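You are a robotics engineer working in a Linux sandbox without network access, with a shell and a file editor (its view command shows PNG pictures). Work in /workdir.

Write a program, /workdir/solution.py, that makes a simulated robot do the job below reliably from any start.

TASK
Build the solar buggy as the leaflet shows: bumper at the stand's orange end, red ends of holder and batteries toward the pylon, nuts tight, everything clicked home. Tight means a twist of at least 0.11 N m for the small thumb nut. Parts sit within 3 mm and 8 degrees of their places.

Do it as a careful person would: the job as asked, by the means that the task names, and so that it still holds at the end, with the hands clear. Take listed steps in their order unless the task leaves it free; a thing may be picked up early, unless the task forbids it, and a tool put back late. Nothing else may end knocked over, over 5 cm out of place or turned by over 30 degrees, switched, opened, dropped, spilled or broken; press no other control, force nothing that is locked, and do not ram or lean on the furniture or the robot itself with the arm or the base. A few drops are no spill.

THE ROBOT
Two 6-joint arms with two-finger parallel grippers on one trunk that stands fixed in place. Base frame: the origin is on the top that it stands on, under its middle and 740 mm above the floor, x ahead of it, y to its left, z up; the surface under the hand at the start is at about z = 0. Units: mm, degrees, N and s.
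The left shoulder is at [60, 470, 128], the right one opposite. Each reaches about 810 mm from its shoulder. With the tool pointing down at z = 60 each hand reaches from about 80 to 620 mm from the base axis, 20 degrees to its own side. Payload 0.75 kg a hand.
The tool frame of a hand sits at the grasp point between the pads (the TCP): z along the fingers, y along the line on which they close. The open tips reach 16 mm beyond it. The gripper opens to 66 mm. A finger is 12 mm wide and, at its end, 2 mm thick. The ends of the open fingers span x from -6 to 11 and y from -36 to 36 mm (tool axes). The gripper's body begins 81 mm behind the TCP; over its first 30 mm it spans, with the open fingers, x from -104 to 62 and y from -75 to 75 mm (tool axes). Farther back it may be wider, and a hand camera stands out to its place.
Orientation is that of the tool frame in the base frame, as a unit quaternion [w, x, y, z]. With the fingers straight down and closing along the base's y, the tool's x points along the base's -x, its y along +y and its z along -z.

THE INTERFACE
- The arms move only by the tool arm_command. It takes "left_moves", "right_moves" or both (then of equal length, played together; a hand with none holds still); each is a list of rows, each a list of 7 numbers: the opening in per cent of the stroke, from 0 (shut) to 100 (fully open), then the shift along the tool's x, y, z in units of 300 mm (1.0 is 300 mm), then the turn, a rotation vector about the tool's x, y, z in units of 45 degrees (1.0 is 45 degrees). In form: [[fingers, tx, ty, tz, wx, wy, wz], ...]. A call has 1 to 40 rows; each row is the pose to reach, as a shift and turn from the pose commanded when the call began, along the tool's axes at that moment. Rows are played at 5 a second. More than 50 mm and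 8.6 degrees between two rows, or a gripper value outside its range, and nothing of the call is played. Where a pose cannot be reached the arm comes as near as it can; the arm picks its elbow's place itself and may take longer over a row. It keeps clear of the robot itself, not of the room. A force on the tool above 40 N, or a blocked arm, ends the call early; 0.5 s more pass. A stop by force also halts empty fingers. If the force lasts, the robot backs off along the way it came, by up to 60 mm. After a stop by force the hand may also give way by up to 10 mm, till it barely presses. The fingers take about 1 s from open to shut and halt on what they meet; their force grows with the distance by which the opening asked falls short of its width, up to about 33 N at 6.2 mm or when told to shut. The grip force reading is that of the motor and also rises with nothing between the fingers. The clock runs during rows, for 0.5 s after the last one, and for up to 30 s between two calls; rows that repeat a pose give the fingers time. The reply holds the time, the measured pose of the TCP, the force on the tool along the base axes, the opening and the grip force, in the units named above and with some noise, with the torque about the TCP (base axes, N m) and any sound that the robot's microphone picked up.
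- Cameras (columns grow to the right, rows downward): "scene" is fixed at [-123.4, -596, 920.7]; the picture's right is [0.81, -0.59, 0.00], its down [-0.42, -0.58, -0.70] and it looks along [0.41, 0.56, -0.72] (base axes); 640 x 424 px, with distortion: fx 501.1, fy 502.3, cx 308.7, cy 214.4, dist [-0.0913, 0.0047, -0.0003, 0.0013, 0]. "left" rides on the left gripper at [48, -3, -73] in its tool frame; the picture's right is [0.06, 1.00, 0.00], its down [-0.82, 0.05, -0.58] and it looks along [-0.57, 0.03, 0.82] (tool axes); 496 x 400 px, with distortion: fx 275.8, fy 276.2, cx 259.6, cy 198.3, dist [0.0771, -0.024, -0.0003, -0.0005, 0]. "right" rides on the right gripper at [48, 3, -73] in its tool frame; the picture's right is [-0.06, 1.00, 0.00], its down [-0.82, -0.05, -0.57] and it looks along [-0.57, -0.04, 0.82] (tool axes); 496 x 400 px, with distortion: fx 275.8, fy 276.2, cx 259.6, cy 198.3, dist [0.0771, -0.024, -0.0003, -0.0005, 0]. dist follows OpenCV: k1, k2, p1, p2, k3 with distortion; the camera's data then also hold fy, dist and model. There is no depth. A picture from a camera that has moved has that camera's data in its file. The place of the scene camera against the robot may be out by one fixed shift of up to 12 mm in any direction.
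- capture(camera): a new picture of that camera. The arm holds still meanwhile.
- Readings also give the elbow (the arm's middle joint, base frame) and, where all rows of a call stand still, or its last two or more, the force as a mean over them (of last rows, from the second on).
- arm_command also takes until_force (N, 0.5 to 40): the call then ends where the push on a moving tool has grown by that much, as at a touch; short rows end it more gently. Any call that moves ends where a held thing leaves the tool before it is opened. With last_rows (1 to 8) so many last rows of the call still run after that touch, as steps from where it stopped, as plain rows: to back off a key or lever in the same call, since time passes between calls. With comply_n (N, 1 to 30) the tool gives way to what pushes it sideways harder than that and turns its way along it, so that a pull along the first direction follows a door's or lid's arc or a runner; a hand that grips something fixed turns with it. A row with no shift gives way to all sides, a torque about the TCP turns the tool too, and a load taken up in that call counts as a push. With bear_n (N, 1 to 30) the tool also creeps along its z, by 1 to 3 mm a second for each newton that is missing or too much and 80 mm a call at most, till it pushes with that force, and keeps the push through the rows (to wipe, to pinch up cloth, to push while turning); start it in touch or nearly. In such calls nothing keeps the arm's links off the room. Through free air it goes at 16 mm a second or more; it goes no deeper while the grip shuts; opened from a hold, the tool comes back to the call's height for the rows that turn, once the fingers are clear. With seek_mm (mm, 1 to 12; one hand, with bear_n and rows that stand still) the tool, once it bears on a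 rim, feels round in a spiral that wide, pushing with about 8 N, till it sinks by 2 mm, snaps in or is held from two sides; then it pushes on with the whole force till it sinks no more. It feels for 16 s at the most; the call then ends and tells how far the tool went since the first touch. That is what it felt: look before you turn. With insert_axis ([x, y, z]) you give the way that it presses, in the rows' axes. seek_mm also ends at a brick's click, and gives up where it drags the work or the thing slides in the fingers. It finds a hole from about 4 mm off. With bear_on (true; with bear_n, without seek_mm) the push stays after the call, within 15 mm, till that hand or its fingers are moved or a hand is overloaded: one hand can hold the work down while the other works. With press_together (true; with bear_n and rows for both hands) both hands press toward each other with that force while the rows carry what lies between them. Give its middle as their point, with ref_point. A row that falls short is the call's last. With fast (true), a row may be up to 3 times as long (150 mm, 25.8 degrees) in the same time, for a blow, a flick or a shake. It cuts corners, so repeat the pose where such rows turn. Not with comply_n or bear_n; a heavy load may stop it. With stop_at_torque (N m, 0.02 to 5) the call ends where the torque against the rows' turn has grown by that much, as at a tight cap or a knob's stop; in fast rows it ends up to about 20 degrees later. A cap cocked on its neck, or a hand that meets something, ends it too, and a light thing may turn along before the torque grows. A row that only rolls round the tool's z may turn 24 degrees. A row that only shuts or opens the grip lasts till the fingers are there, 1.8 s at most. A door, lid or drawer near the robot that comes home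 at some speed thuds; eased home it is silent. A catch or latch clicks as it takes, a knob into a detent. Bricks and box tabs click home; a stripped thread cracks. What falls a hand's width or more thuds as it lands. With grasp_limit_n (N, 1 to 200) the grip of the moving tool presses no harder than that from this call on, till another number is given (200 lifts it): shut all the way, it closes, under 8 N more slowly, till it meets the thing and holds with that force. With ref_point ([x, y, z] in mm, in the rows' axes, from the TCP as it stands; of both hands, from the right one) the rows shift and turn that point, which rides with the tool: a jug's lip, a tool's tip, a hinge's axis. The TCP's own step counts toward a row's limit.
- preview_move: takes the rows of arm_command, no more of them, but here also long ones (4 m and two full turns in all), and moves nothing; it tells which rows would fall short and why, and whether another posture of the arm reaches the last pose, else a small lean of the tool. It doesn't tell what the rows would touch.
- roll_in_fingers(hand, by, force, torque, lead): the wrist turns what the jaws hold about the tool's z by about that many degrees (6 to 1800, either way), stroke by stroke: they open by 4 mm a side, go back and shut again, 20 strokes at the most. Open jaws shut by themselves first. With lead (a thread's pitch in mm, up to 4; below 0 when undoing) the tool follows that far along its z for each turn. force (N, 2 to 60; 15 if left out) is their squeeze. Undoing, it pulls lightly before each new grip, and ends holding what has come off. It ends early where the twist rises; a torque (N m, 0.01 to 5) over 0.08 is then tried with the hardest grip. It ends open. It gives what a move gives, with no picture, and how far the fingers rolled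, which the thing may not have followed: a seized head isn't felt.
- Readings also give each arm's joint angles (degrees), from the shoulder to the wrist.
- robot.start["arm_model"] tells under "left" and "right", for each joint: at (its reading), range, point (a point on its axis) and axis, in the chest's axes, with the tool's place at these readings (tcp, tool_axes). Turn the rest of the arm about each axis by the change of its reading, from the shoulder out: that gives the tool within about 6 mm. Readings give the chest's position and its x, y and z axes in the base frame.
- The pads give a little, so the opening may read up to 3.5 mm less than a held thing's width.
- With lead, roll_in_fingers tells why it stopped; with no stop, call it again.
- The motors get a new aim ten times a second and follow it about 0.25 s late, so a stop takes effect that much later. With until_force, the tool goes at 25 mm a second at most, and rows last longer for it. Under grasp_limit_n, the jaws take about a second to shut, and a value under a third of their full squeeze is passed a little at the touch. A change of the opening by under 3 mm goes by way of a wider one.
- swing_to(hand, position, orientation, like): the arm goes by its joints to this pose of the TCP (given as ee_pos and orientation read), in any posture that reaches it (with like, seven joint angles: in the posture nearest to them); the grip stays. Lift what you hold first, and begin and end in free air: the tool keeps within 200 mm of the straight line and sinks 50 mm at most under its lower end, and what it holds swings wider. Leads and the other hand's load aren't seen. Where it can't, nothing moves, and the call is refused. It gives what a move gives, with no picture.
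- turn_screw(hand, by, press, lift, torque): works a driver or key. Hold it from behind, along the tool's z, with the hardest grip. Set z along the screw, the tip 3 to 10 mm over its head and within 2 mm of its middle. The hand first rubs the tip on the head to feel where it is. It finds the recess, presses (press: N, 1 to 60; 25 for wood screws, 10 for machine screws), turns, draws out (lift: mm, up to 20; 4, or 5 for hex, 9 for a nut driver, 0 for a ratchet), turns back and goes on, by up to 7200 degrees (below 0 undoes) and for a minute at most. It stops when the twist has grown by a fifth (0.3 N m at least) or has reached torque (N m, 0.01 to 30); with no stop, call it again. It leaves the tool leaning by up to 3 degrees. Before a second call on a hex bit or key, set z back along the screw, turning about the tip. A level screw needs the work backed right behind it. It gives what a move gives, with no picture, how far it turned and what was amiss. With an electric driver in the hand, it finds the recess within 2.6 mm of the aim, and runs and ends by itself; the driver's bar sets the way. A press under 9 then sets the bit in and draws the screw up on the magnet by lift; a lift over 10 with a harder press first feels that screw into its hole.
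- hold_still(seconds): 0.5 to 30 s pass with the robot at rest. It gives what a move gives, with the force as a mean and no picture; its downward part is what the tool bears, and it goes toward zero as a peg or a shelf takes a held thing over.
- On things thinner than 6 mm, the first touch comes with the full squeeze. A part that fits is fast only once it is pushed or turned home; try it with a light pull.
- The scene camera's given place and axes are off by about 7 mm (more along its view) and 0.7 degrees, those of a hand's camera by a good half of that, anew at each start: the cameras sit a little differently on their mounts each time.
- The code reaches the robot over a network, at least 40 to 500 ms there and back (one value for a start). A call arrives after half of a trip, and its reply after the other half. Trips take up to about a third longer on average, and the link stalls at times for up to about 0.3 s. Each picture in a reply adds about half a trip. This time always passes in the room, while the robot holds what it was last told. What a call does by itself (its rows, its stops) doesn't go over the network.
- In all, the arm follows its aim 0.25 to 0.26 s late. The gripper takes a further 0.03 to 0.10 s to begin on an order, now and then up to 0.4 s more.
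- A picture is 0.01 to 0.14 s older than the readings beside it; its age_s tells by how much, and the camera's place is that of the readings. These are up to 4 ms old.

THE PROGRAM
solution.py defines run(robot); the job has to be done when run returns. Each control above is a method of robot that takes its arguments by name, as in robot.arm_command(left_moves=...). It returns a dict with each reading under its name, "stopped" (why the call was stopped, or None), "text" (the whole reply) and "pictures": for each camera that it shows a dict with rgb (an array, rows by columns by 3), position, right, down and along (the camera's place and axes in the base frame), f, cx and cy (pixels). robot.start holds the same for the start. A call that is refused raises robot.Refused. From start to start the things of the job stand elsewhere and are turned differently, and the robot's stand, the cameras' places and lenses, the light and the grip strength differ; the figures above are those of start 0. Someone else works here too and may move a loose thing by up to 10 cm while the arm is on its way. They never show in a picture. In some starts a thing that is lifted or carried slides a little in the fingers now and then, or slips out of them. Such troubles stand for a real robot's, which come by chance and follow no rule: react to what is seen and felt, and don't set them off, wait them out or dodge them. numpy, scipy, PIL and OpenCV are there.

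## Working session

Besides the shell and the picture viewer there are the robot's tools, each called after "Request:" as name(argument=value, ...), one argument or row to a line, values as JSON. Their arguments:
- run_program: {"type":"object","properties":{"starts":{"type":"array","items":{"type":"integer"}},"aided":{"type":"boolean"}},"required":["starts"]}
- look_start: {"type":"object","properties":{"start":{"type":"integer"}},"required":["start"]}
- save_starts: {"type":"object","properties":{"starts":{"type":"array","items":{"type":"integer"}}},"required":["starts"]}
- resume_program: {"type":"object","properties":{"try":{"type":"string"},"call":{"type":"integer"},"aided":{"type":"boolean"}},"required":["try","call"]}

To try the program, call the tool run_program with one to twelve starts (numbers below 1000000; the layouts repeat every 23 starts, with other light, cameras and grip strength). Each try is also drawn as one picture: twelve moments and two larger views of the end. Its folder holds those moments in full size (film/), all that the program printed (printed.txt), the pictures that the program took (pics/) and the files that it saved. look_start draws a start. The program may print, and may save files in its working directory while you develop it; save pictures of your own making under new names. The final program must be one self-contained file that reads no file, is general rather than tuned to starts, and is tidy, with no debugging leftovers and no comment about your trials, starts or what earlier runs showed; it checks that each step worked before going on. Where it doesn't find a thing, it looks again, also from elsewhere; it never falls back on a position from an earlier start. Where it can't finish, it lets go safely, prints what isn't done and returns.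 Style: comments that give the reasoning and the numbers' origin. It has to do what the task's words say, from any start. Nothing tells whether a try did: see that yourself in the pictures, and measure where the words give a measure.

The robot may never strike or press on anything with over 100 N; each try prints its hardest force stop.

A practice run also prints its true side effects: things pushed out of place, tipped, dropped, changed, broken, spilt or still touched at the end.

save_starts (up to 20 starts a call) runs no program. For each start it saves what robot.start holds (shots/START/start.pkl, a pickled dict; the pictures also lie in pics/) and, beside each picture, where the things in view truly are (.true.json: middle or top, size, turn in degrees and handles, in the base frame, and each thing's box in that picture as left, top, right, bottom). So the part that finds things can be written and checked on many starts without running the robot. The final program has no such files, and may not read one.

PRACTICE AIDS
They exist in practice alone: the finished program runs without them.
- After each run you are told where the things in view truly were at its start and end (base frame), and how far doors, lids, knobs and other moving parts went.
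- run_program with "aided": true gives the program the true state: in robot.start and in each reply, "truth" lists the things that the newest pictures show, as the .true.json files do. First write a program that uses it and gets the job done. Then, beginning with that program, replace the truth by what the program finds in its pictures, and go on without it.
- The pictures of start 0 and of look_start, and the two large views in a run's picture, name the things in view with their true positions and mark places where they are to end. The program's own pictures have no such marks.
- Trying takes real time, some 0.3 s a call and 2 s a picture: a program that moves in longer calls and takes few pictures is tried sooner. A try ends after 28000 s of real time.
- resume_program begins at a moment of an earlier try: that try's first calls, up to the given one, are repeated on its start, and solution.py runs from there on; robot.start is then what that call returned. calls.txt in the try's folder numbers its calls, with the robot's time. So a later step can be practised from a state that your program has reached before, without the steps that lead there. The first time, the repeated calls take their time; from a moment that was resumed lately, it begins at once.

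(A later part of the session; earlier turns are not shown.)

```bash
cd /workdir; cat src/g_plan.py
```

```text
# ------------------------------------------------------------------ the job
# The leaflet's steps in their order. Seats are poses in the chassis's frame.

class Step:
    """lead_in: how far out of its seat a part is clear of what it goes onto. It goes in along its own -z."""

    def __init__(self, kind, seat, lead_in, clicks=True):
        self.kind, self.seat, self.lead_in, self.clicks = kind, seat, lead_in, clicks
        self.depth = THREAD if kind is NUT else 0.0
        # N: the catches take 6 to 14. On the propeller's level shaft, about 20 lever the pylon out of its pocket.
        self.forces = (11, 14, 17) if kind is PROPELLER else (14, 28) if clicks else (7,)

    def has_entered(self, short):
        """The soft arm gives 2.5 mm before a rim."""
        return short < self.lead_in - 2.5


THREAD = 4.5  # a nut drops onto its post until it is this far from home
PANEL_SEAT = DECK + 36
CRADLE = DECK + 60.3
STEPS = [
    Step(CHASSIS, np.eye(4), 6, False),
    *(Step(AXLE, shift(x, 0, 10.8 - WHEEL), 12.5, False) for x in (FRONT_AXLE, REAR_AXLE)),
    *(Step(KEEPER, shift(x, 0, BLOCK_TOP), 5.5) for x in (FRONT_AXLE, REAR_AXLE)),
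    Step(BUMPER, shift(BUMPER_PEGS, 0, DECK), 9.3),
    Step(SWITCH, shift(SWITCH_POCKET, 0, DECK), 5.4),
    Step(HOLDER, shift(BAY, 0, DECK), 7.8),
    *(Step(BATTERY, shift(BAY, y, DECK + 2.2), 15.5) for y in (15.2, -15.2)),
    *(Step(SPACER, shift(BAY + x, 0, DECK), POST_TOP - DECK, False) for x in (POST, -POST)),
    Step(PANEL, shift(BAY, 0, PANEL_SEAT), POST_TOP - PANEL_SEAT, False),
    *(Step(NUT, shift(BAY + x, 0, PANEL_SEAT + 3.5), POST_TOP - PANEL_SEAT - 3.5, False) for x in (POST, -POST)),
    Step(PYLON, shift(PYLON_POCKET, 0, DECK), 7.8),
    Step(MOTOR, shift(PYLON_POCKET, 0, CRADLE), 6.7, False),
    Step(CLIP, shift(PYLON_POCKET, 0, CRADLE), 7),
    Step(PROPELLER, shift(PYLON_POCKET - 17.5, 0, CRADLE + 7.5) @ spin("y", -90), 6.5),
]


class Pinch:
    """Two faces to hold a part by: their middle, the heading of the line between them, and their distance."""

    def __init__(self, middle, yaw, width, cost=0.0, frame=np.eye(4), reaches=(9, 6, 4, 2), leans=range(-180, 180, 10)):
        self.frame = frame @ pose(middle) @ spin("z", yaw - 90)
        self.width, self.cost, self.reaches, self.leans = width, cost, reaches, leans


def all_round(middle, width, cost=0.0, **options):
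    return [Pinch(middle, yaw, width, cost, **options) for yaw in range(0, 180, 15)]


PINCHES = {
    CHASSIS: [Pinch((BAY + x, 0, 5), 90, 58, abs(x) / 20, reaches=(4, 3, 2)) for x in (0, -20, 20)]
    + [Pinch((BAY, y, 7.5), 90, 2.6, 6, reaches=(3.5,)) for y in (27.7, -27.7)],
    AXLE: [Pinch((0, 0, WHEEL), 0, 12, 0, AXLE.rolled(a), reaches=(5, 4, 3)) for a in range(0, 180, 15)],
    KEEPER: [Pinch((0, 0, 5), yaw, width, cost, reaches=(4, 3, 2, 1)) for yaw, width, cost in ((0, 24, 0), (90, 56, 3))],
    BUMPER: [Pinch((x, 0, 9), 90, 56, abs(x) / 4) for x in (0, 2, -2)] + [Pinch((0, 0, 8), 0, 14)],
    SWITCH: [Pinch((0, 0, 11), yaw, width, reaches=(4, 2.5, 1)) for yaw, width in ((90, 22), (0, 12))],
    HOLDER: [Pinch((x, 0, 5.5), 90, 15, reaches=(3, 2)) for x in (17.5, -17.5)]
    + [Pinch((x, 0, 4.5), 90, 50, 3, reaches=(3, 2)) for x in (18, -18)]
    + [Pinch((0, y, 9), 0, 59, 3, reaches=(6, 4)) for y in (15, -15)],
    BATTERY: [Pinch((0, 0, 7), 90, 14, 0, BATTERY.rolled(a), reaches=(5, 4, 3)) for a in range(0, 180, 15)]
    + [Pinch((0, 0, 7), 0, 50, 3, reaches=(5, 4))],
    SPACER: all_round((0, 0, 27), 14),
    PANEL: [Pinch((x, 0, 1.7), 90, 56, abs(x) / 10, reaches=(5, 3, 0.7)) for x in (0, -15, 15)],
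    NUT: all_round((0, 0, 8), 20.6, reaches=(4, 3)),
    PYLON: [Pinch((0, 0, 62), yaw, width, reaches=(16, 12, 9, 6)) for yaw, width in ((90, 28), (0, 31.6))]
    + [Pinch((0, 0, z), yaw, width, 3, reaches=(6, 4)) for z in (20, 35) for yaw, width in ((90, 15.4), (0, 13.2))],
    MOTOR: [Pinch((0, 0, 7.5), 90, 19.8, reaches=(5, 4, 3))],
    CLIP: [Pinch((0, 0, 13), 90, 27), Pinch((0, 0, 14), 0, 11.8, 2)],
    # Only 1.5 mm of the hub rise above the blades, and a leaning fingertip would lose half of that.
    PROPELLER: [Pinch((0, 0, 10), HUB_ABOVE + yaw, 21, reaches=(1.6,), leans=(0,)) for yaw in (0, 90)]
    + [Pinch((0, 0, 1.5), HUB_BELOW + yaw, 21, reaches=(1.5,), leans=range(130, 231, 10)) for yaw in (0, 90)]
    + [Pinch((0, 0, 0), 90, 1, 3, spin("z", yaw) @ BLADE @ spin("x", 90), reaches=(7,)) for yaw in range(0, 360, 90)],
}


def fingertips(top, width=0, yaws=range(0, 180, 15), frame=np.eye(4)):
    """Ways to set the fingertips on a part's top. When they lean, a corner of their 10 mm comes first."""
    return [Pinch((0, 0, top), yaw, width, 0, frame, (-0.4 - 5 * math.tan(lean * DEG),), {lean, -lean})
            for yaw in yaws for lean in (0, 20, 30, 40)]


def presses(kind):
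    """Where a part is pressed home or dragged, in each of its rests. The tips straddle the switch's rocker and the spacer's post."""
    found = {SWITCH: fingertips(14.9, 16, [90]), SPACER: fingertips(36, 9), NUT: fingertips(13.1)}.get(kind, [])
    for rest in kind.rests[bool(found):]:
        frame = inverse(rest.pose)
        depth = kind.solid.cast(apply(frame, 100 * UP), -frame[None, :3, 2])[0][0]
        found += fingertips(100 - depth, frame=frame) if rest.stable and np.isfinite(depth) else []
    return found


# ------------------------------------------------------------------ planning

PAD_X = 3.6  # the middle of a fingertip along the tool's x
STOPOVER_COST = 8.0  # a second pick is about as risky as leaning the hand by 40 degrees
HOVER = 55.0  # from this far back the camera sees a part whole and the fingers are clear of it
ROBOT = Thing(Kind("robot", rod("z", (0, 0), (0, 45), 62, "grey") + rod("z", (0, 0), (45, 800), 30, "grey") + mirrored(
    rod("z", (60, 470), (0, 30), 125, "black") + rod("z", (60, 470), (30, 200), 70, "black"), "y"), "black", 360), np.eye(4))


# Rail, camera, the bracket opposite it (two boxes) and wrist, as ranges of the tool's x, y and z.
HAND_BLOCKS = (((-37, 37), (-76, 76), (-106, -80)), ((37, 63), (-14, 14), (-96, -68)), ((-116, -85), (-27, 27), (-125, -95)),
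               ((-85, -30), (-27, 27), (-137, -106)), ((-30, 30), (-30, 30), (-240, -106)))


def surface_points(x, y, z, step):
    grid = np.stack(np.meshgrid(*(np.linspace(a, b, 2 + int((b - a) / step)) for a, b in (x, y, z)), indexing="ij"), -1)
    inner = np.zeros(grid.shape[:3], bool)
    inner[1:-1, 1:-1, 1:-1] = True
    return grid[~inner]


@functools.lru_cache(None)
def skin(kind):
    """A few hundred points all round a part's surface: the nearest ones to a grid on the box round it."""
    points, solid = sprites(kind)[1].reshape(-1, 3), kind.solid
    around = surface_points(*zip(solid.low, solid.high), np.clip(solid.radius / 6, 5, 13))
    return points[np.unique(KDTree(points).query(around)[1])]


@functools.lru_cache(None)
def hand_points(opening):
    """Points on the hand as rows of x, y, z and the extra room that each is given."""
    rows, table = [], np.array(FINGER[::-1], float)
    for z in [16, 13, 10, 7, 4, 0, -4, -8, -12, -16, -20, -26, -32, -39, -46, -54, -62, -70, -78]:
        x0, x1, thick = (np.interp(z, table[:, 0], table[:, k]) for k in (1, 2, 3))
        ring = surface_points((x0, x1), (opening / 2, opening / 2 + thick), (z, z), 3.5 if z > -21 else 7)
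        rows += [np.c_[np.unique(ring, axis=0) * [1, side, 1], np.full(len(ring) // 2, np.interp(z, (-60, 0), (3, 0)))]
                 for side in (-1, 1)]
    for block in HAND_BLOCKS:
        points = surface_points(*block, 14)
        rows.append(np.c_[points, np.full(len(points), 5)])
    return np.concatenate(rows)


class Room:
    """Tells how near points come to the things and the clutter on the table. tried: hand poses used in this step so far."""

    def __init__(self, things, layers, tried=()):
        self.things, self.layers, self.tried, self._openings = things, layers, tried, {}

    @staticmethod
    def layered(heights):
        """For each 6 mm of height: how far it is to the nearest clutter that rises above it."""
        return np.array([(np.minimum(cv2.distanceTransform(np.uint8(heights <= z), cv2.DIST_L2, 5), 99) - 0.5) * GRID
                         for z in range(0, 102, 6)])

    def distances(self, points, enough):
        """Each point's distance from the nearest obstacle, up to enough."""
        cells = ((points - [GRID_X[0, 0] - GRID / 2, GRID_Y[0, 0] - GRID / 2, 0]) / [GRID, GRID, 6]).astype(int)
        i, j, k = np.clip(cells, 0, np.array(self.layers.shape)[[1, 2, 0]] - 1).T
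        least = np.minimum(self.layers[k, i, j], enough)
        low, high, farthest = points.min(0), points.max(0), np.max(enough)
        for thing in self.things:
            centre = thing.centre()
            if np.linalg.norm(centre - np.clip(centre, low, high)) < thing.solid.radius + farthest:
                local = apply(inverse(thing.pose), points)
                near = np.maximum(local - thing.solid.high, thing.solid.low - local).max(1) < least
                if near.any():
                    least[near] = np.minimum(least[near], thing.solid.distance(local[near]))
        return least

    def hand_clearance(self, tool, opening, enough):
        hand = hand_points(round(opening))
        points, extra = apply(tool, hand[:, :3]), hand[:, 3]
        if (points[:, 2] - extra).min() < 0.9:
            return -9.0
        return (self.distances(points, extra + enough) - extra).min()

    def widest_opening(self, tool, width):
        """The opening that leaves the fingers most room between the part and its neighbours, and that room."""
        key = width, (np.r_[tool[:3, 3] * 3, tool[:3, 1:3].ravel() * 100].round() + 0).tobytes()
        if key not in self._openings:
            best, clear = (-9.0, width), self.hand_clearance(tool, width, 4)
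            for play in sorted({min(play, (STROKE - width) / 2) for play in (1.9, 2.8, 4, 6)}) if clear > 0 else ():
                clear = min(clear, self.hand_clearance(tool, width + 2 * play, 4))
                if clear < best[0]:
                    break
                best = min(clear, play - 0.5), width + 2 * play
            self._openings[key] = best[::-1]
        return self._openings[key]


class Grasp:
    """A pose of the tool in the part's frame."""

    def __init__(self, kind, pinch, t, cost):
        self.kind, self.pinch, self.width, self.pose, self.cost = kind, pinch, pinch.width, t, cost

    def fits(self):
        """Whether the hand is clear of the part itself."""
        hand, solid = hand_points(round(self.width + 3)), self.kind.solid
        points = apply(self.pose, hand[:, :3])
        near = np.maximum(points - solid.high, solid.low - points).max(1) < 10
        return not near.any() or (solid.distance(points[near]) - hand[near, 3]).min() > 0.3


@functools.lru_cache(None)
def grasps(kind, pressing=False):
    """All ways to put the fingers on the part's pinches, or on the place to press it."""
    # A nut has to sit on the axis that the hand rolls about.
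    x = 0 if kind is NUT and not pressing else -PAD_X
    return [Grasp(kind, pinch, pinch.frame @ spin("y", lean) @ DOWN @ spin("z", flip) @ shift(x, 0, reach - 16),
                  pinch.cost + 0.4 * (pinch.reaches[0] - reach))
            for pinch in (presses(kind) if pressing else PINCHES[kind])
            for lean in pinch.leans for flip in (0, 180) for reach in pinch.reaches]


def lean_cost(tools, out=UP, most=66):
    lean = np.degrees(np.arccos(np.clip(-tools[..., :3, 2] @ out, -1, 1)))
    return np.where(lean < most, (lean / 15) ** 2, np.inf)


@functools.lru_cache(None)
def leans(kind, rest):
    """What each grasp's lean costs on a part that lies so; inf where the table or the part itself is in the way."""
    costs = lean_cost(rest.pose @ [grasp.pose for grasp in grasps(kind)])
    for k in np.flatnonzero(np.isfinite(costs)):
        grasp = grasps(kind)[k]
        hand = hand_points(round(grasp.width + 4))
        if (apply(rest.pose @ grasp.pose, hand[:, :3])[:, 2] - hand[:, 3]).min() < 0.9 or not grasp.fits:
            costs[k] = np.inf
    return costs


def awkwardness(arm, tools, widths, *lean_limits):
    """A cost for each tool pose from its lean and the joints' limits; inf where it's out of the question."""
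    cost = lean_cost(tools, *lean_limits)
    tips = (tools[..., 2, 3] + 16 * tools[..., 2, 2] + PAD_X * tools[..., 2, 0] - 5 * np.abs(tools[..., 2, 0])
            - (widths / 2 + 4) * np.abs(tools[..., 2, 1]))
    # The robot keeps the ends of the gripper's rail 140 mm from the shoulder's axis (measured with preview_move).
    rail = tools[..., :2, 3] - 93 * tools[..., :2, 2] - arm.points[1, :2]
    apart = np.minimum(*(np.linalg.norm(rail + end * tools[..., :2, 1], axis=-1) for end in (-38, 38)))
    cost[(tips < 0.9) | (apart < 145)] = np.inf
    chosen = np.isfinite(cost)
    margin = np.minimum(*(arm.margin(arm.roughly(tools[chosen] @ shift(z=-back))) for back in (0, HOVER)))
    cost[chosen] += np.where(margin > 0, 12 / (np.abs(margin) + 4), np.inf)
    return cost


# An arm with its hand round a part at a pose, the opening to use there, and a cost.
Stance = collections.namedtuple("Stance", "arm grasp part opening cost", defaults=(None, None, 0))
# From one stance to another. goal: "seat", "drag" or the rest that the part is laid in.
Move = collections.namedtuple("Move", "cost start end goal")


def cheapest_move(moves):
    return min(filter(None, moves), key=lambda move: move.cost, default=None)


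def drawn_out(t, direction, mm):
    """A pose moved by so many mm. A level way climbs, or the wrist would skim over what stands behind the hand."""
    return pose(mm * unit(direction + UP * (direction[2] < 0.3))) @ t


def backed_off(tool, mm=HOVER):
    return drawn_out(tool, -tool[:3, 2], mm)


def stance(arm, grasp, t, room, out=UP, way=45):
    """Checks a grasp on a part at t, which comes or goes by so many mm along out. None where it won't do."""
    tool = t @ grasp.pose
    cost, lifted = awkwardness(arm, tool[None], grasp.width, out)[0], drawn_out(tool, out, way)
    if np.isinf(cost) or arm.margin(arm.roughly(lifted)) < 0 or not grasp.fits:
        return None
    opening, clear = room.widest_opening(tool, grasp.width)
    if clear < 0.5 or any(room.hand_clearance(other, opening, 1) < 0.5 for other in (backed_off(tool), lifted)):
        return None
    # A pose that comes up again has failed before, perhaps for a reason that the models don't hold.
    repeats = sum(np.linalg.norm(twist_between(tool, other) / np.repeat([15, 14 * DEG], 3)) < 1 for other in room.tried)
    return Stance(arm, grasp, t, opening, cost + 6 / (clear + 0.5) - 1.3 + 2 * repeats ** 2)


class Planner:
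    """Chooses arm and grasp for a step, with a stop on the table where no one grasp serves both ends."""

    def __init__(self, arms, step, frame, room, pressing=False):
        self.arms, self.step, self.kind, self.frame, self.room = arms, step, step.kind, frame, room
        low, high = self.kind.solid.low, self.kind.solid.high
        self.outline = surface_points(*zip(low, high), 12)
        self.outline = self.outline[self.kind.solid.distance(self.outline) < 4]
        if pressing:
            rolls = [np.eye(4)]
        elif self.kind is PROPELLER:  # it may sit on its shaft at any angle
            rolls = [spin("z", a) for a in range(0, 90, 15)]
        else:
            rolls = [self.kind.rolled(a) for a in range(0, 360, 15)] if self.kind.axis else [np.eye(4)]
        self.seats = np.array([frame @ step.seat @ twin @ roll for twin in self.kind.twins for roll in rolls])
        self.out = (frame @ step.seat)[:3, 2]
        self.grasps = grasps(self.kind, pressing)
        self.poses, self.widths, self.costs = (np.array([getattr(grasp, name) for grasp in self.grasps])
                                               for name in ("pose", "width", "cost"))
        self.seat_costs = self.bounds(self.seats[:, None], self.out, 3 if self.kind is NUT else 25 if pressing else 56)
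        self._ends = {}
        loose = Room([thing for thing in room.things if thing.kind in PARTS], Room.layered(0 * GRID_X))
        way_in = np.vstack([apply(self.seats[0], self.outline) + high * self.out for high in np.arange(0, step.lead_in + 30, 8)])
        self.is_blocked = not pressing and loose.distances(way_in, 5.0).min() < 3

    def bounds(self, t, *lean_limits):
        """The least that each arm's grasps can cost on a part at t."""
        return np.array([awkwardness(arm, t @ self.poses, self.widths, *lean_limits) for arm in self.arms])

    def end(self, a, k):
        """The best stance for seating the part with arm a and grasp k."""
        if (a, k) not in self._ends:
            best = None
            for seat in np.argsort(self.seat_costs[a, :, k], kind="stable")[:24]:
                if self.seat_costs[a, seat, k] < (best.cost - 0.2 if best else np.inf):
                    option = stance(self.arms[a], self.grasps[k], self.seats[seat], self.room, self.out, self.step.lead_in + 25)
                    best = option if option and (not best or option.cost < best.cost) else best
            self._ends[a, k] = best
        return self._ends[a, k]

    def cheapest(self, bounds, check, count=1, tries=300):
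        """Checks arms and grasps in the order of their bounds; gives the best (cost, ...) that check returns."""
        found = []
        for index in np.argsort(bounds, axis=None, kind="stable"):
            a, k = np.unravel_index(index, bounds.shape)
            if not tries or bounds[a, k] >= (found[count - 1][0] - 0.3 if len(found) >= count else np.inf):
                break
            if self.grasps[k].fits:
                tries, result = tries - 1, check(a, k)
                found = sorted(found + [result], key=lambda entry: entry[0]) if result else found
        return found[:count]

    def ending(self):
        """The best stance at the seat, or None."""
        def check(a, k):
            return self.end(a, k) and (self.costs[k] + self.end(a, k).cost, self.end(a, k))
        return next((end for _, end in self.cheapest(self.costs + self.seat_costs.min(1), check)), None)

    def starts(self, t, further=0.0, count=1):
        """The best (cost, stance, grasp's number) to take a part at t, where each grasp costs something further on."""
        further = self.costs + further

        def check(a, k):
            start = stance(self.arms[a], self.grasps[k], t, self.room)
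            return start and (further[k] + start.cost, start, k)
        return self.cheapest(further + self.bounds(t), check, count)

    def direct(self, t):
        """The move from t right into the seat, or None."""
        def check(a, k):
            end = self.end(a, k)
            start = end and stance(self.arms[a], self.grasps[k], t, self.room)
            return start and Move(self.costs[k] + start.cost + 2 * end.cost, start, end, "seat")
        return next(iter(self.cheapest(self.costs + self.bounds(t) + 2 * self.seat_costs.min(1), check)), None)

    def righting(self, tilt):
        """What each grasp costs for setting down a part that is tilted so, well nearer to upright."""
        return np.min([leans(self.kind, rest) for rest in self.kind.rests if rest.tilt <= max(tilt - 40, 0)], 0)

    def has_room(self, t, mm):
        return self.room.distances(apply(t, self.outline), mm + 1.0).min() > mm

    def free_spots(self):
        """Places on the table with room for the part, and a cost that is lower where there is more."""
        spots = np.array([(x, y, 0) for x in range(110, 500, 20) for y in range(-360, 361, 20)], float)
        room = np.min([self.room.distances(spots + [0, 0, z], 200.0) for z in (3, 14, 35)], 0)
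        # The hands need the room round the stand.
        room = np.minimum(room, STAND.solid.distance(apply(inverse(self.frame), spots)) - 30)
        spare = room - np.linalg.norm((self.kind.solid.high - self.kind.solid.low)[:2]) / 2 * (0.4 if self.kind is CHASSIS else 1)
        return spots[spare > 10], 60 / np.minimum(spare[spare > 10], 50)

    def stopover(self, t, rest, held=None):
        """The move that leaves the part lying in rest, well placed to go on; or None.

        held: the stance of a hand that already has the part."""
        lying = leans(self.kind, rest)
        legs = [[(0, held, 0)] if held else [(cost, start, lying[k]) for cost, start, k in self.starts(t, lying, 10)]]
        if legs[0] and rest is self.kind.rests[0]:
            def last(a, k):
                end = self.end(a, k)
                return end and (self.costs[k] + 2 * end.cost + lying[k], end, lying[k])
            legs.append(self.cheapest(self.costs + 2 * self.seat_costs.min(1) + lying, last, 10))
        elif legs[0] and rest.stable:
            righting = self.costs + lying + self.righting(rest.tilt)
            legs.append(self.cheapest(np.array([righting] * 2), lambda a, k: (righting[k], Stance(self.arms[a], self.grasps[k]), lying[k]), 20))
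        if not all(legs):
            return None
        spots, crowding = self.free_spots()
        places = np.array([pose(spot) for spot in spots]).reshape(-1, 1, 4, 4) @ [spin("z", yaw) @ rest.pose for yaw in range(0, 360, 30)]
        costs = [np.array([cost - lean + awkwardness(leg.arm, places @ leg.grasp.pose, leg.grasp.width) for cost, leg, lean in options])
                 for options in legs]
        bounds = sum(cost.min(0) for cost in costs) + crowding[:, None]
        for index in np.argsort(bounds, axis=None, kind="stable")[:300]:
            i, j = np.unravel_index(index, bounds.shape)
            if np.isfinite(bounds[i, j]) and self.has_room(places[i, j], 7):
                chosen = [options[cost[:, i, j].argmin()][1] for options, cost in zip(legs, costs)]
                there = [stance(leg.arm, leg.grasp, places[i, j], self.room) for leg in chosen]
                if all(there):
                    return Move(bounds[i, j] + STOPOVER_COST, chosen[0], there[0], rest)
        return None

    def onward(self, t):
        """The best next move for a part at t, or None. One that lies upside down may take two goes to right."""
        if self.is_blocked:
            return None
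        moves, tilt = [self.direct(t)], angle_between(t[:3, 2], UP)
        if not moves[0] or moves[0].cost > 2 * STOPOVER_COST:
            moves.append(self.stopover(t, self.kind.rests[0]))
        for gain in (135, 45, -20):  # with no gain, it is only turned so that an arm can lean the right way
            if not any(moves) and tilt > 45:
                moves = [self.stopover(t, rest) for rest in self.kind.rests[1:] if 0 <= tilt - rest.tilt - gain < 90
                         and angle_between(rest.pose[2, :3], t[2, :3]) < 135 and (gain > 0 or rest.stable)]
        return cheapest_move(moves)

    def drag(self, t):
        """A move that slides the part along the table to where it can be gripped, or None."""
        tips, moves = Planner(self.arms, self.step, self.frame, self.room, pressing=True), []
        on_top = np.array([0 if (t @ grasp.pinch.frame)[2, 2] > 0.8 else np.inf for grasp in tips.grasps])
        touches = [entry[1] for entry in tips.starts(t, on_top, 8)]
        righting = self.righting(angle_between(t[:3, 2], UP))
        for yaw, length in itertools.product(range(0, 360, 30), (50, 90)) if touches else ():
            way = [pose(spin("z", yaw)[:3, 0] * length * share) @ t for share in (0.25, 0.5, 0.75, 1)]
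            if all(self.has_room(place, 1) for place in way):
                grips = self.starts(way[-1], righting)
                for start in touches if grips else ():
                    stances = [stance(start.arm, start.grasp, place, self.room) for place in way]
                    if all(stances):
                        moves.append(Move(grips[0][0] + start.cost + stances[-1].cost + length / 40, start, stances[-1], "drag"))
                        break
        return cheapest_move(moves)
```

```bash
cd /workdir; cat src/h_table.py src/e_arm.py
```

```text
# ----------------------------------------------------------------- the table

# Hand poses for a look at the whole table: x, y to the arm's own side, z, heading and tilt.
SURVEY = ((260, 400, 240, 0, 5), (130, 210, 250, 0, 5), (270, 200, 250, 0, 5), (400, 230, 250, 0, 5),
          (490, 330, 240, 0, -8), (420, 380, 240, 70, 0), (420, 300, 230, -80, 5), (380, 150, 210, -90, 5),
          (230, 170, 230, -90, 5), (300, 90, 190, -150, 0), (200, 330, 220, -100, 10))
PARK = (250, 400, 240, 0, 0)
CARRY_HEIGHT = 20.0  # of a carried part's underside
LIKELY = 0.3  # the likeness from which a candidate is taken to be the part


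class Lost(Exception):
    """The job can't go on."""


def hand_pose(arm, x, y, z, yaw, tilt):
    return on_table(x, arm.side * y, arm.side * yaw, z) @ spin("y", tilt) @ DOWN


class Table:
    """Knows where everything is, and takes the hands about between the things."""

    def __init__(self, robot):
        self.robot = robot
        self.arms = [Arm(robot, name) for name in ("left", "right")]
        self.stand = self.buggy = None
        self.leaflets, self.loose, self.layers = [], [], Room.layered(0 * GRID_X)
        self.busy, self.tried = None, []

    def things(self, *without):
        return [thing for thing in [self.stand, self.buggy] + self.leaflets + self.loose if thing and thing not in without]

    def room(self, *without):
        return Room(self.things(*without) + [ROBOT], self.layers, self.tried)

    def picture(self, arm):
        return self.robot.capture(camera=arm.name)["pictures"][arm.name]

    def look(self, arm, gap=0.0):
        return Shot(arm, arm.q, max(arm.gap, gap), self.picture(arm))

    def survey(self):
        """Looks at the whole table, calibrates cameras and arms on what it sees, and charts the parts."""
        for arm in self.arms:
            arm.take(self.robot.hold_still(seconds=0.5))
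            arm.glide(arm.solve(hand_pose(arm, *PARK)))
        for offset in (0, 25, -25):  # each further round of looks is taken from elsewhere
            shots = []
            for arm in self.arms:
                taken = []
                for view in SURVEY:
                    arm.glide(arm.solve(shift(y=offset) @ hand_pose(arm, *view)))
                    taken.append((arm.q, self.picture(arm)))
                arm.glide(arm.solve(hand_pose(arm, *PARK)))
                arm.gains, arm.mount, _ = calibrate_camera([picture for _, picture in taken], arm.mount, arm.gap)
                shots += [Shot(arm, q, arm.gap, picture) for q, picture in taken]
            self.stand, chassis = (find_landmark(shots, kind) for kind in (STAND, CHASSIS))
            if self.stand and chassis:
                return self.chart(shots, chassis)
        raise Lost("the stand or the chassis is nowhere to be seen")

    def chart(self, shots, chassis):
        self.loose = [chassis]
        adjust(self.arms, shots, 6)
        resight(shots, self.things(), self.things(), 3)
        adjust(self.arms, shots)
        self.leaflets = find_leaflets(shots)
        for kind in PARTS[1:]:
            for _ in range(kind.count):
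                for likeness, thing in find(shots, kind, self.things())[:1]:
                    if likeness > LIKELY:
                        self.loose.append(thing)
                        resight(shots, [thing], self.things(), 4)
                        adjust(self.arms, shots, 3)
        resight(shots, [self.stand] + self.loose, self.things(), 2)
        adjust(self.arms, shots)
        self.leaflets = find_leaflets(shots)
        self.chart_clutter(shots)

    def chart_clutter(self, shots):
        self.heights = clutter(shots, self.things())
        for thing in self.loose:
            inner, outer, around = (widened(relief([thing]), mm) > 0 for mm in (9, 15, 30))
            note("ring", thing.kind.name, (self.heights[outer & ~inner] > 0).mean()) if (self.heights[outer & ~inner] > 0).mean() > 0.15 else 0  # dev
            if thing.kind is PANEL:
                self.heights = np.maximum(self.heights, relief([Thing(PANEL_REST, thing.pose)]))
            elif (self.heights[outer & ~inner] > 0).mean() > 0.4:  # with clutter all round it, a part lies on something flat
                thing.pose, thing.rest, self.heights[around] = shift(z=3) @ thing.pose, None, 0
                refine(clear_views(shots, thing, self.things(), 6), thing, self.things())
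        self.layers = Room.layered(self.heights)

    def park(self):
        if self.busy:
            self.travel(self.busy, hand_pose(self.busy, *PARK))

    def use(self, arm):
        """One arm works at a time; the other waits at its own side."""
        if self.busy is not arm:
            self.park()
        self.busy, arm.clicked = arm, False

    def shortfall(self, arm, way, load, room):
        """By how much a way through joint positions comes closer to anything than room mm, or than its ends do nearby."""
        hand, things = hand_points(round(arm.opening))[::3], self.room()
        points, extra = np.vstack([hand[:, :3], load]), np.r_[hand[:, 3], np.zeros(len(load))]
        tools = [arm.tool(q) for a, b in zip([arm.q] + way, way)  # the joints' lever arms give a check every 20 mm or less
                 for q in np.linspace(a, b, 2 + int(np.abs(b - a) @ [450, 450, 400, 200, 250, 100] / 20))[1:]]
        tools, clear = np.array([arm.tool()] + tools), []
        for tool in tools:
            there = apply(tool, points)
            clear.append((np.minimum(things.distances(there, extra + room), there[:, 2]) - extra).min())
        ends = [clear[k] - 1 + 0.25 * np.linalg.norm(tools[:, :3, 3] - tools[k, :3, 3], axis=1) for k in (0, -1)]
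        return (np.minimum(np.minimum(*ends), room - 0.1) - clear).max()

    def travel(self, arm, target, load=np.zeros((0, 3))):
        """Takes the hand, with a load given as points in the tool frame, to the target by a clear way."""
        goal = arm.solve(target)
        if arm.margin(goal) < -3:
            raise Trouble("a pose is beyond the %s arm's reach" % arm.name)
        raised, high = np.array([0, -6, 0, 0, 0, 0]) * DEG, arm.solve(hand_pose(arm, 270, 230, 250, 0, 0))
        # From either end the hand may rise by some steps, or draw back from the leaflets.
        outs, ins = ([q + k * raised for k in (0, 1, 2, 4)] + [arm.solve(shift(-80, 0, 40) @ arm.tool(q), q)] for q in (arm.q, goal))
        best = np.inf, None
        for via, (i, j) in itertools.product((0, 1), ((0, 0), (1, 1), (2, 2), (3, 1), (1, 3), (3, 3), (4, 2), (2, 4), (4, 4))):
            way = [outs[i]] * (i > 0) + [np.r_[high[:5], (arm.q[5] + goal[5]) / 2]] * via + [ins[j]] * (j > 0) + [goal]
            if any(q is None for q in way):
                continue
            best = min(best, (self.shortfall(arm, way, load, 20), way), key=lambda pair: pair[0])
            if best[0] <= 0:
                break
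        note("travel", len(best[1]), best[0])  # dev
        if best[0] > 12:
            raise Trouble("there is no clear way for the %s arm" % arm.name)
        for q in best[1]:
            arm.glide(q, rest=2 if q is goal else 0)

    def carry(self, arm, target, load, catches):
        """Like travel, but as low as the things allow, so that a part that slips can't fall far.

        catches: pairs of a seat on the load (tool frame) and a loose part's place. Passing over it, the seat could snap the part up."""
        goal = arm.solve(target)
        ground = np.maximum(widened(np.maximum(relief(self.things()), self.heights), 12) + 12, CARRY_HEIGHT)
        points, shares = np.vstack([hand_points(round(arm.opening))[::3, :3], load]), np.linspace(0, 1, 25)
        for turned in (shares, shares ** 3, 1 - (1 - shares) ** 3) if goal is not None else ():  # it may have to turn late, or early
            ways = []
            for bow in (0, 35, -35, 70, -70, 120, -120):
                tools = np.array([arm.tool(arm.q + (goal - arm.q) * share) for share in turned])
                here, there = tools[[0, -1], :3, 3]
                tools[:, :3, 3] = here + np.outer(shares, there - here) + np.outer(np.sin(math.pi * shares), bow * unit(np.cross(UP, there - here)))
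                hand = points @ tools[:, :3, :3].transpose(0, 2, 1) + tools[:, None, :3, 3]
                least = tools[:, 2, 3] + (height_at(ground, hand) - hand[..., 2]).max(1)
                least[[0, -1]] = np.maximum(least[[0, -1]], [here[2], there[2]])
                run = np.r_[0, np.cumsum(np.linalg.norm(np.diff(tools[:, :2, 3], axis=0), axis=1))]
                tools[:, 2, 3] = (least - np.abs(run - run[:, None])).max(1)  # it climbs and sinks at 45 degrees
                if arm.margin(arm.roughly(tools)).min() > -2:
                    snags = any(np.linalg.norm((tools[:, :2] @ [*seat, 1]) - place[:2], axis=1).min() < 18 for seat, place in catches)
                    ways.append(((tools[:, 2, 3] - least.min() + 15).mean() * (run[-1] + 100) * (10 if snags else 1), tools))
            for _, tools in sorted(ways, key=lambda pair: pair[0])[:3]:
                way = [arm.solve(tool) for tool in tools] + [goal]
                # The last leg goes straight down, and the pylon's foot passes the panel by under 4 mm there.
                if (min(map(arm.margin, way)) > -3 and np.abs(np.diff(way, axis=0)).max() < 1
                        and self.shortfall(arm, way[:-1], load, 6) <= 0 and self.shortfall(arm, way, load, 3) <= 0):
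                    note("carry", tools[::4, 2, 3].round(), path=tools[:, :3, 3])  # dev
                    return arm.follow(way, 28)
        self.travel(arm, target, load)

    def look_around(self, point, distance):
        """Four pictures of a place from well different sides."""
        room, options = self.room(), {arm: [] for arm in self.arms}
        for arm, yaw, tilt in itertools.product(self.arms, range(0, 360, 30), (-25, -10, 5, 20, 35)):
            axes = (spin("z", yaw) @ DOWN @ spin("y", -tilt))[:3, :3]
            ray = axes @ (-0.31, 0, 0.95)  # through the upper half of the picture, which the fingers leave free
            tool = pose(point - distance * ray - axes @ arm.mount[:3, 3], axes)
            if ray[2] < -0.75 and arm.margin(arm.roughly(tool)) > 4 and room.hand_clearance(tool, STROKE, 25) > 20:
                options[arm].append((tool, ray))
        arm = max(self.arms, key=lambda a: len(options[a]))
        chosen = sorted(options[arm], key=lambda option: option[1][2])[:1]
        while len(chosen) < min(4, len(options[arm])):
            chosen.append(max(options[arm], key=lambda option: min(angle_between(option[1], ray) for _, ray in chosen)))
        return self.tour(arm, sorted((tool for tool, _ in chosen), key=lambda tool: arm.roughly(tool)[5]))

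    def tour(self, arm, tools):
        self.use(arm)
        arm.opening, shots = STROKE, []
        for tool in tools:
            self.travel(arm, tool)
            shots.append(self.look(arm))
        return shots

    def search(self, kind, near):
        """Finds a part that isn't where it was: round the place near, else on the whole table.

        With no such place, the survey has overlooked the part, and so has charted it as clutter."""
        known, shots = self.things() + [ROBOT], [] if near is None else self.look_around(np.r_[near[:2], 10], 270)
        heights = self.heights * (near is not None)
        likeness, thing = locate(shots, kind, known, heights, near)
        if likeness < 0.45:
            for arm in self.arms:
                shots += self.tour(arm, [shift(20, 20) @ hand_pose(arm, *view) for view in SURVEY])
            likeness, thing = locate(shots, kind, known, heights)
        if thing:
            shots += self.look_around(thing.centre(), 165 + kind.solid.radius / 2)
            likeness, thing = locate(shots, kind, known, heights, thing.centre())
        note("search", kind.name, likeness, thing and (thing.centre().round(), round(angle_between(thing.pose[:3, 2], UP)), bool(thing.rest)), found=thing and thing.pose, name=kind.name, shots=[(s.arm.name, s.q, s.n) for s in shots], known=dump(self))  # dev
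        if likeness < LIKELY:
            raise Lost("the %s is nowhere to be seen" % kind.name)
        thing.was_sought = True
        self.loose.append(thing)
        if near is None:
            self.chart_clutter(shots)


# ---------------------------------------------------------------------- arms

JOINTS = [0, 1, 3, 4, 5, 6]  # the third of the seven listed joints is rigid
DOWN = spin("y", 180)
STROKE = 66.0
STIFFNESS = np.array([2900, 3500, 5500, 1200, 4200, 1500])  # N mm a degree, from pressing on the table


class Trouble(Exception):
    """A step went wrong in a way that a fresh attempt may cure."""


class Arm:
    """Moves one arm to true poses, making up for its encoder offsets and its friction."""

    # What the cameras calibrate: six joint zeros, then twists of the foot and of the tool.
    ERROR_SIZES = np.r_[np.array([1.2, 1.0, 1.0, 3.0, 2.0, 3.0]) * DEG,
                        0.7, 0.7, 1.5, np.array([0.3, 0.3, 0.1]) * DEG,
                        0.7, 0.7, 1.0, np.array([0.25, 0.25, 0.3]) * DEG]

    def __init__(self, robot, name):
        self.robot, self.name = robot, name
        self.side = 1 if name == "left" else -1
        start, model = robot.start, robot.start["arm_model"][name]
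        chest = pose(start["chest position"], np.array(start["chest axes"]).T)
        self.zero = np.array(model["at"])[JOINTS] * DEG
        self.limits = np.array(model["range"])[JOINTS] * DEG
        self.points = apply(chest, np.array(model["point"])[JOINTS])
        self.axes = unit(np.array(model["axis"])[JOINTS] @ chest[:3, :3].T)
        self.home = chest @ pose(model["tcp"], Rotation.from_matrix(np.array(model["tool_axes"]).T).as_matrix())
        self.foot = pose(self.points[1])
        self._home_angles, (hinge, forearm, along) = self._angles(self.home)
        self._senses = np.sign((self.axes * [(0, 0, 1), hinge, hinge, forearm, hinge, along]).sum(1))
        self.errors = np.zeros(18)
        self.opening = STROKE
        self.take(start)
        given = start["pictures"][name]
        axes = Rotation.from_matrix(np.array([given["right"], given["down"], given["along"]], float).T).as_matrix()
        self.mount, self.gains = inverse(self.chain(self.q)[0]) @ pose(given["position"], axes), np.ones(3)
        self.clicked = False
        self.assume_at_rest()

    def chain(self, q):
        """Pose of the tool as the motors see it, and its twist per radian of each joint."""
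        t, points, axes = np.eye(4), [], []
        for point, axis, angle in zip(self.points, self.axes, q - self.zero):
            points.append(apply(t, point))
            axes.append(t[:3, :3] @ axis)
            r = turn(axis * angle)
            t = t @ pose(point - r @ point, r)
        t = t @ self.home
        return t, np.vstack([(np.cross(axes, t[:3, 3] - points) @ t[:3, :3]).T, (axes @ t[:3, :3]).T])

    def _invert(self, target, q):
        for _ in range(40):
            t, rows = self.chain(q)
            step = np.linalg.lstsq(rows, twist_between(t, target), rcond=None)[0]
            q = q + step * min(1.0, 0.5 / (np.abs(step).max() + 1e-12))
            if np.abs(step).max() < 1e-4:
                return q
        return None

    def _foot_error(self):
        return twisted(self.foot, self.errors[6:12]) @ inverse(self.foot)

    def tool(self, q=None):
        """The true pose of the tool."""
        q = self.q if q is None else q
        return twisted(self._foot_error() @ self.chain(q + self.errors[:6])[0], self.errors[12:])

    def error_rows(self, q):
        """Twist of the tool per calibration number."""
        t, rows = self.chain(q + self.errors[:6])
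        return np.hstack([rows, carry_twist(inverse(self.foot) @ t), np.eye(6)])

    def _angles(self, tools):
        """Joint angles in closed form (elbow up, wrist unflipped), each in its own sense and from its own zero."""
        wrist = tools[..., :3, :3] @ apply(inverse(self.home), self.points[4]) + tools[..., :3, 3] - self.points[1]
        upper, fore = np.linalg.norm(self.points[2] - self.points[1]), np.linalg.norm(self.points[4] - self.points[2])
        swing, span = np.arctan2(wrist[..., 1], wrist[..., 0]), np.linalg.norm(wrist, axis=-1)
        bend = np.arccos(np.clip((span ** 2 - upper ** 2 - fore ** 2) / (2 * upper * fore), -1, 1))
        rise = np.arcsin(wrist[..., 2] / span) + np.arctan2(fore * np.sin(bend), upper + fore * np.cos(bend))
        hinge = np.stack([-np.sin(swing), np.cos(swing), 0 * swing], -1)
        forearm = np.stack([np.cos(swing) * np.cos(rise - bend), np.sin(swing) * np.cos(rise - bend), np.sin(rise - bend)], -1)
        under, y, z = np.cross(hinge, forearm), tools[..., :3, 1], tools[..., :3, 2]
        twist = np.arctan2((z * hinge).sum(-1), (z * under).sum(-1))
        pivot = np.cos(twist)[..., None] * hinge - np.sin(twist)[..., None] * under
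        roll = np.arctan2((np.cross(pivot, y) * z).sum(-1), (pivot * y).sum(-1))
        angles = np.stack([swing, -rise, bend, twist, np.arccos(np.clip((z * forearm).sum(-1), -1, 1)), roll], -1)
        return angles, (hinge, forearm, z)

    def roughly(self, targets):
        """Joint readings for one pose or many, good to about a degree."""
        angles = self._angles(inverse(self._foot_error()) @ targets)[0]
        q = self.zero + self._senses * (angles - self._home_angles) - self.errors[:6]
        return (q + math.pi) % (2 * math.pi) - math.pi

    def solve(self, target, near=None):
        """Joint readings that truly give this pose, or None."""
        wanted = inverse(self._foot_error()) @ target @ inverse(twisted(np.eye(4), self.errors[12:]))
        q = self._invert(wanted, (self.roughly(target) if near is None else near) + self.errors[:6])
        return None if q is None else q - self.errors[:6]

    def margin(self, q):
        """Degrees to the nearest joint limit. A nearly straight elbow or wrist counts as one."""
        if q is None:
            return -90.0
        low = np.maximum(self.limits[:, 0], np.array([-180, -180, 14, -152, 10, -180]) * DEG)
        high = np.minimum(self.limits[:, 1], np.array([180, 180, 162, 152, 180, 180]) * DEG)
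        return np.minimum(q - low, high - q).min(-1) / DEG - 4

    def take(self, reply):
        """Keeps the readings. Joint angles come in steps of 0.1 degree; the pose reading refines them."""
        w, x, y, z = reply[self.name + "_orientation"]
        read = pose(reply[self.name + "_ee_pos"], Rotation.from_quat([x, y, z, w]).as_matrix())
        rough = np.array(reply[self.name + "_joint angles"])[JOINTS] * DEG
        t, rows = self.chain(rough)
        weighted = rows.T @ np.linalg.inv(spread(0.1, 0.06))
        self.q = rough + np.linalg.solve(weighted @ rows + np.eye(6) / (0.03 * DEG) ** 2,
                                         weighted @ twist_between(t, read))
        self.gap = reply[self.name + "_finger_gap"]
        self.force = np.array(reply[self.name + "_force"])

    def lead(self, q, sliding):
        """How far each joint's command runs ahead of it while it slides forward (+1) or back (-1).

        Measured on the free arm: the shoulder's friction and sag grow with the reach."""
        reach = np.linalg.norm((self.chain(q)[0][:3, 3] - self.points[1])[:2]) / 500
        friction = np.array([0.11, 0.1 + 0.8 * reach, 0.3, 0.12, 0.08, 0.17])
        return (np.array([0, -1.1 * reach, -0.4, 0, 0, 0]) + friction * sliding) * DEG

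    def assume_at_rest(self):
        """After the robot has moved the command by itself, it is taken to balance the arm."""
        self.sliding = np.zeros(6)
        self.aim = self.q + self.lead(self.q, self.sliding)

    def send(self, targets, **options):
        """One call. The targets are poses relative to the commanded pose at its start."""
        rows = [[100 * self.opening / STROKE, *t[:3, 3] / 300, *rotvec(t) / (45 * DEG)] for t in targets]
        try:
            reply = self.robot.arm_command(**{self.name + "_moves": [[float(v) for v in row] for row in rows]}, **options)
        except self.robot.Refused as refusal:
            self.assume_at_rest()
            raise Trouble(str(refusal)) from refusal
        self.take(reply)
        self.clicked |= "snap" in str(reply.get("heard"))
        if reply["stopped"]:  # a stop sets the command to the measured pose
            self.sliding, self.aim = np.zeros(6), self.q.copy()
        return reply

    def play(self, path, rest=2, touching=False, **options):
        """Runs through joint positions, one a row, taking up each joint's friction where it turns round."""
        path, last = list(path) + [path[-1]] * rest, self.q
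        while True:
            base, targets = inverse(self.chain(self.aim)[0]), [np.eye(4)]
            while path and len(targets) <= 36:
                q = path.pop(0)
                turned = np.abs(q - last) > 0.1 * DEG
                self.sliding, last = np.where(turned, np.sign(q - last), self.sliding), np.where(turned, q, last)
                self.aim = q + self.lead(q, self.sliding)
                step = twist_between(targets[-1], base @ self.chain(self.aim)[0])
                # A row may span 50 mm and 8.6 degrees.
                parts = 1 + int(max(np.linalg.norm(step[:3]) / 48, np.linalg.norm(step[3:]) / (8.4 * DEG)))
                targets += [twisted(targets[-1], step * (k + 1) / parts) for k in range(parts)]
            reply = self.send(targets[1:41], **options)
            if reply["stopped"]:
                raise Trouble(reply["stopped"])
            if not path:
                if not touching:
                    self.aim = self.q + np.clip(self.aim - self.q, self.lead(self.q, -1.5), self.lead(self.q, 1.5))
                return

    def follow(self, way, speed=40.0, **options):
        """Through joint positions at up to speed mm a row, easing in and out so that the soft joints don't overshoot."""
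        way = np.array([self.q, *way])
        marks = [self.chain(q)[0] for q in way]
        steps = np.array([twist_between(a, b) for a, b in zip(marks, marks[1:])])
        rows = np.r_[0, np.cumsum(np.maximum(np.linalg.norm(steps[:, :3], axis=1) / speed, np.linalg.norm(steps[:, 3:], axis=1) / (7.5 * DEG)))]
        self.play(np.transpose([np.interp(eased(rows[-1]) * rows[-1], rows, angles) for angles in way.T]), **options)

    def glide(self, q, **options):
        self.follow(np.linspace(self.q, q, 5)[1:], **options)

    def straight(self, start, target, speed):
        """Joint positions along a straight way to a true pose, up to speed mm apart."""
        here = self.tool(start)
        whole = twist_between(here, target)
        path = [start]
        for share in eased(max(np.linalg.norm(whole[:3]) / speed, np.linalg.norm(whole[3:]) / (6 * DEG))):
            path.append(self.solve(twisted(here, whole * share), path[-1]))
            if path[-1] is None or self.margin(path[-1]) < min(-3.0, self.margin(start) - 0.5):
                raise Trouble("a straight move leaves the %s arm's reach" % self.name)
        return path[1:]

    def line(self, target, speed=20.0, **options):
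        self.play(self.straight(self.q, target, speed), **options)

    def settle(self, target, way=(0, 0, -1), within=0.4, tries=6):
        """Comes to rest at the target, heading along way.

        The joints stick and slip, so small corrections miss. Each one is therefore made with a
        run-up that has all joints sliding in the same sense every time."""
        goal = self.solve(target, self.q)
        back = self.solve(shift(*-8 * np.array(way)) @ target, self.q)
        if goal is None or back is None:
            raise Trouble("a pose is beyond the %s arm's reach" % self.name)
        sense = np.where(np.abs(goal - back) > 0.15 * DEG, np.sign(goal - back), 1)
        run_up = sense * np.maximum(np.abs(goal - back), np.array([0.4, 0.4, 0.6, 0.5, 0.6, 0.6]) * DEG)
        for attempt in range(tries):
            start = [self.q + (goal - run_up - self.q) * share for share in (0.5, 1, 1)]
            self.play(start + [goal - run_up * share for share in (0.75, 0.5, 0.3, 0.15, 0.05, 0)])
            expected = self.q + self.lead(self.q, sense)
            self.aim += (expected - self.aim) * (1.0, 0.7, 0.5)[min(attempt, 2)]
            off = self.tool()[:3, 3] - target[:3, 3]
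            along = off @ way
            is_there = np.linalg.norm(off - along * np.array(way)) < within * (1 + 0.15 * attempt) and abs(along) < 1.5
            if is_there or self.clicked:  # a further run-up would pull at a catch that has taken
                return

    def bend(self, force):
        """By how much the command has to lead each joint to press with a force (base frame)."""
        t, rows = self.chain(self.q)
        return rows[:3].T @ (force @ t[:3, :3]) / STIFFNESS * DEG

    def push(self, force):
        """Presses on what the tool touches. A command that merely lay deeper would push sideways too."""
        bend = self.bend(force)
        self.play([self.q + bend * share for share in (0.4, 0.55, 0.7, 0.85, 1)], rest=3, touching=True)

    def relax(self):
        """Takes the push off, so that the hand stays where it is when it lets go."""
        self.sliding = np.zeros(6)
        self.play([self.q], rest=1)

    def seek(self, force, way, reach):
        """Feels so many mm around for a hole while it pushes along way (base frame)."""
        self.send([np.eye(4)] * 12, bear_n=force, seek_mm=reach, insert_axis=[float(v) for v in way @ self.tool()[:3, :3]])
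        self.assume_at_rest()
        self.aim += self.bend(-self.force)

    def wrist(self):
        """The last joint's angle in degrees, counted about the tool's z."""
        return self._senses[5] * self.q[5] / DEG

    def roll(self, angle, rate, **options):
        """Turns the last joint alone to such an angle, by up to rate degrees a row. Tells whether it was stopped."""
        by = angle - self._senses[5] * self.aim[5] / DEG
        rows = math.ceil(abs(by) / rate + 1e-6)
        self.aim[5] = self._senses[5] * angle * DEG
        return bool(self.send([spin("z", by * (k + 1) / rows) for k in range(rows)], **options)["stopped"])

    def grip(self, opening, **options):
        self.opening = float(np.clip(opening, 0, STROKE))
        return self.send([np.eye(4)] * 3, **options)


def eased(length):
    """Shares of a way that is so many full rows long, with slower rows at both ends."""
    count = math.ceil(length + 2)
    speeds = np.minimum(np.minimum(np.arange(1, count + 1) / 2, np.arange(count, 0, -1) / 3), 1)
    return np.cumsum(speeds) / speeds.sum()
```

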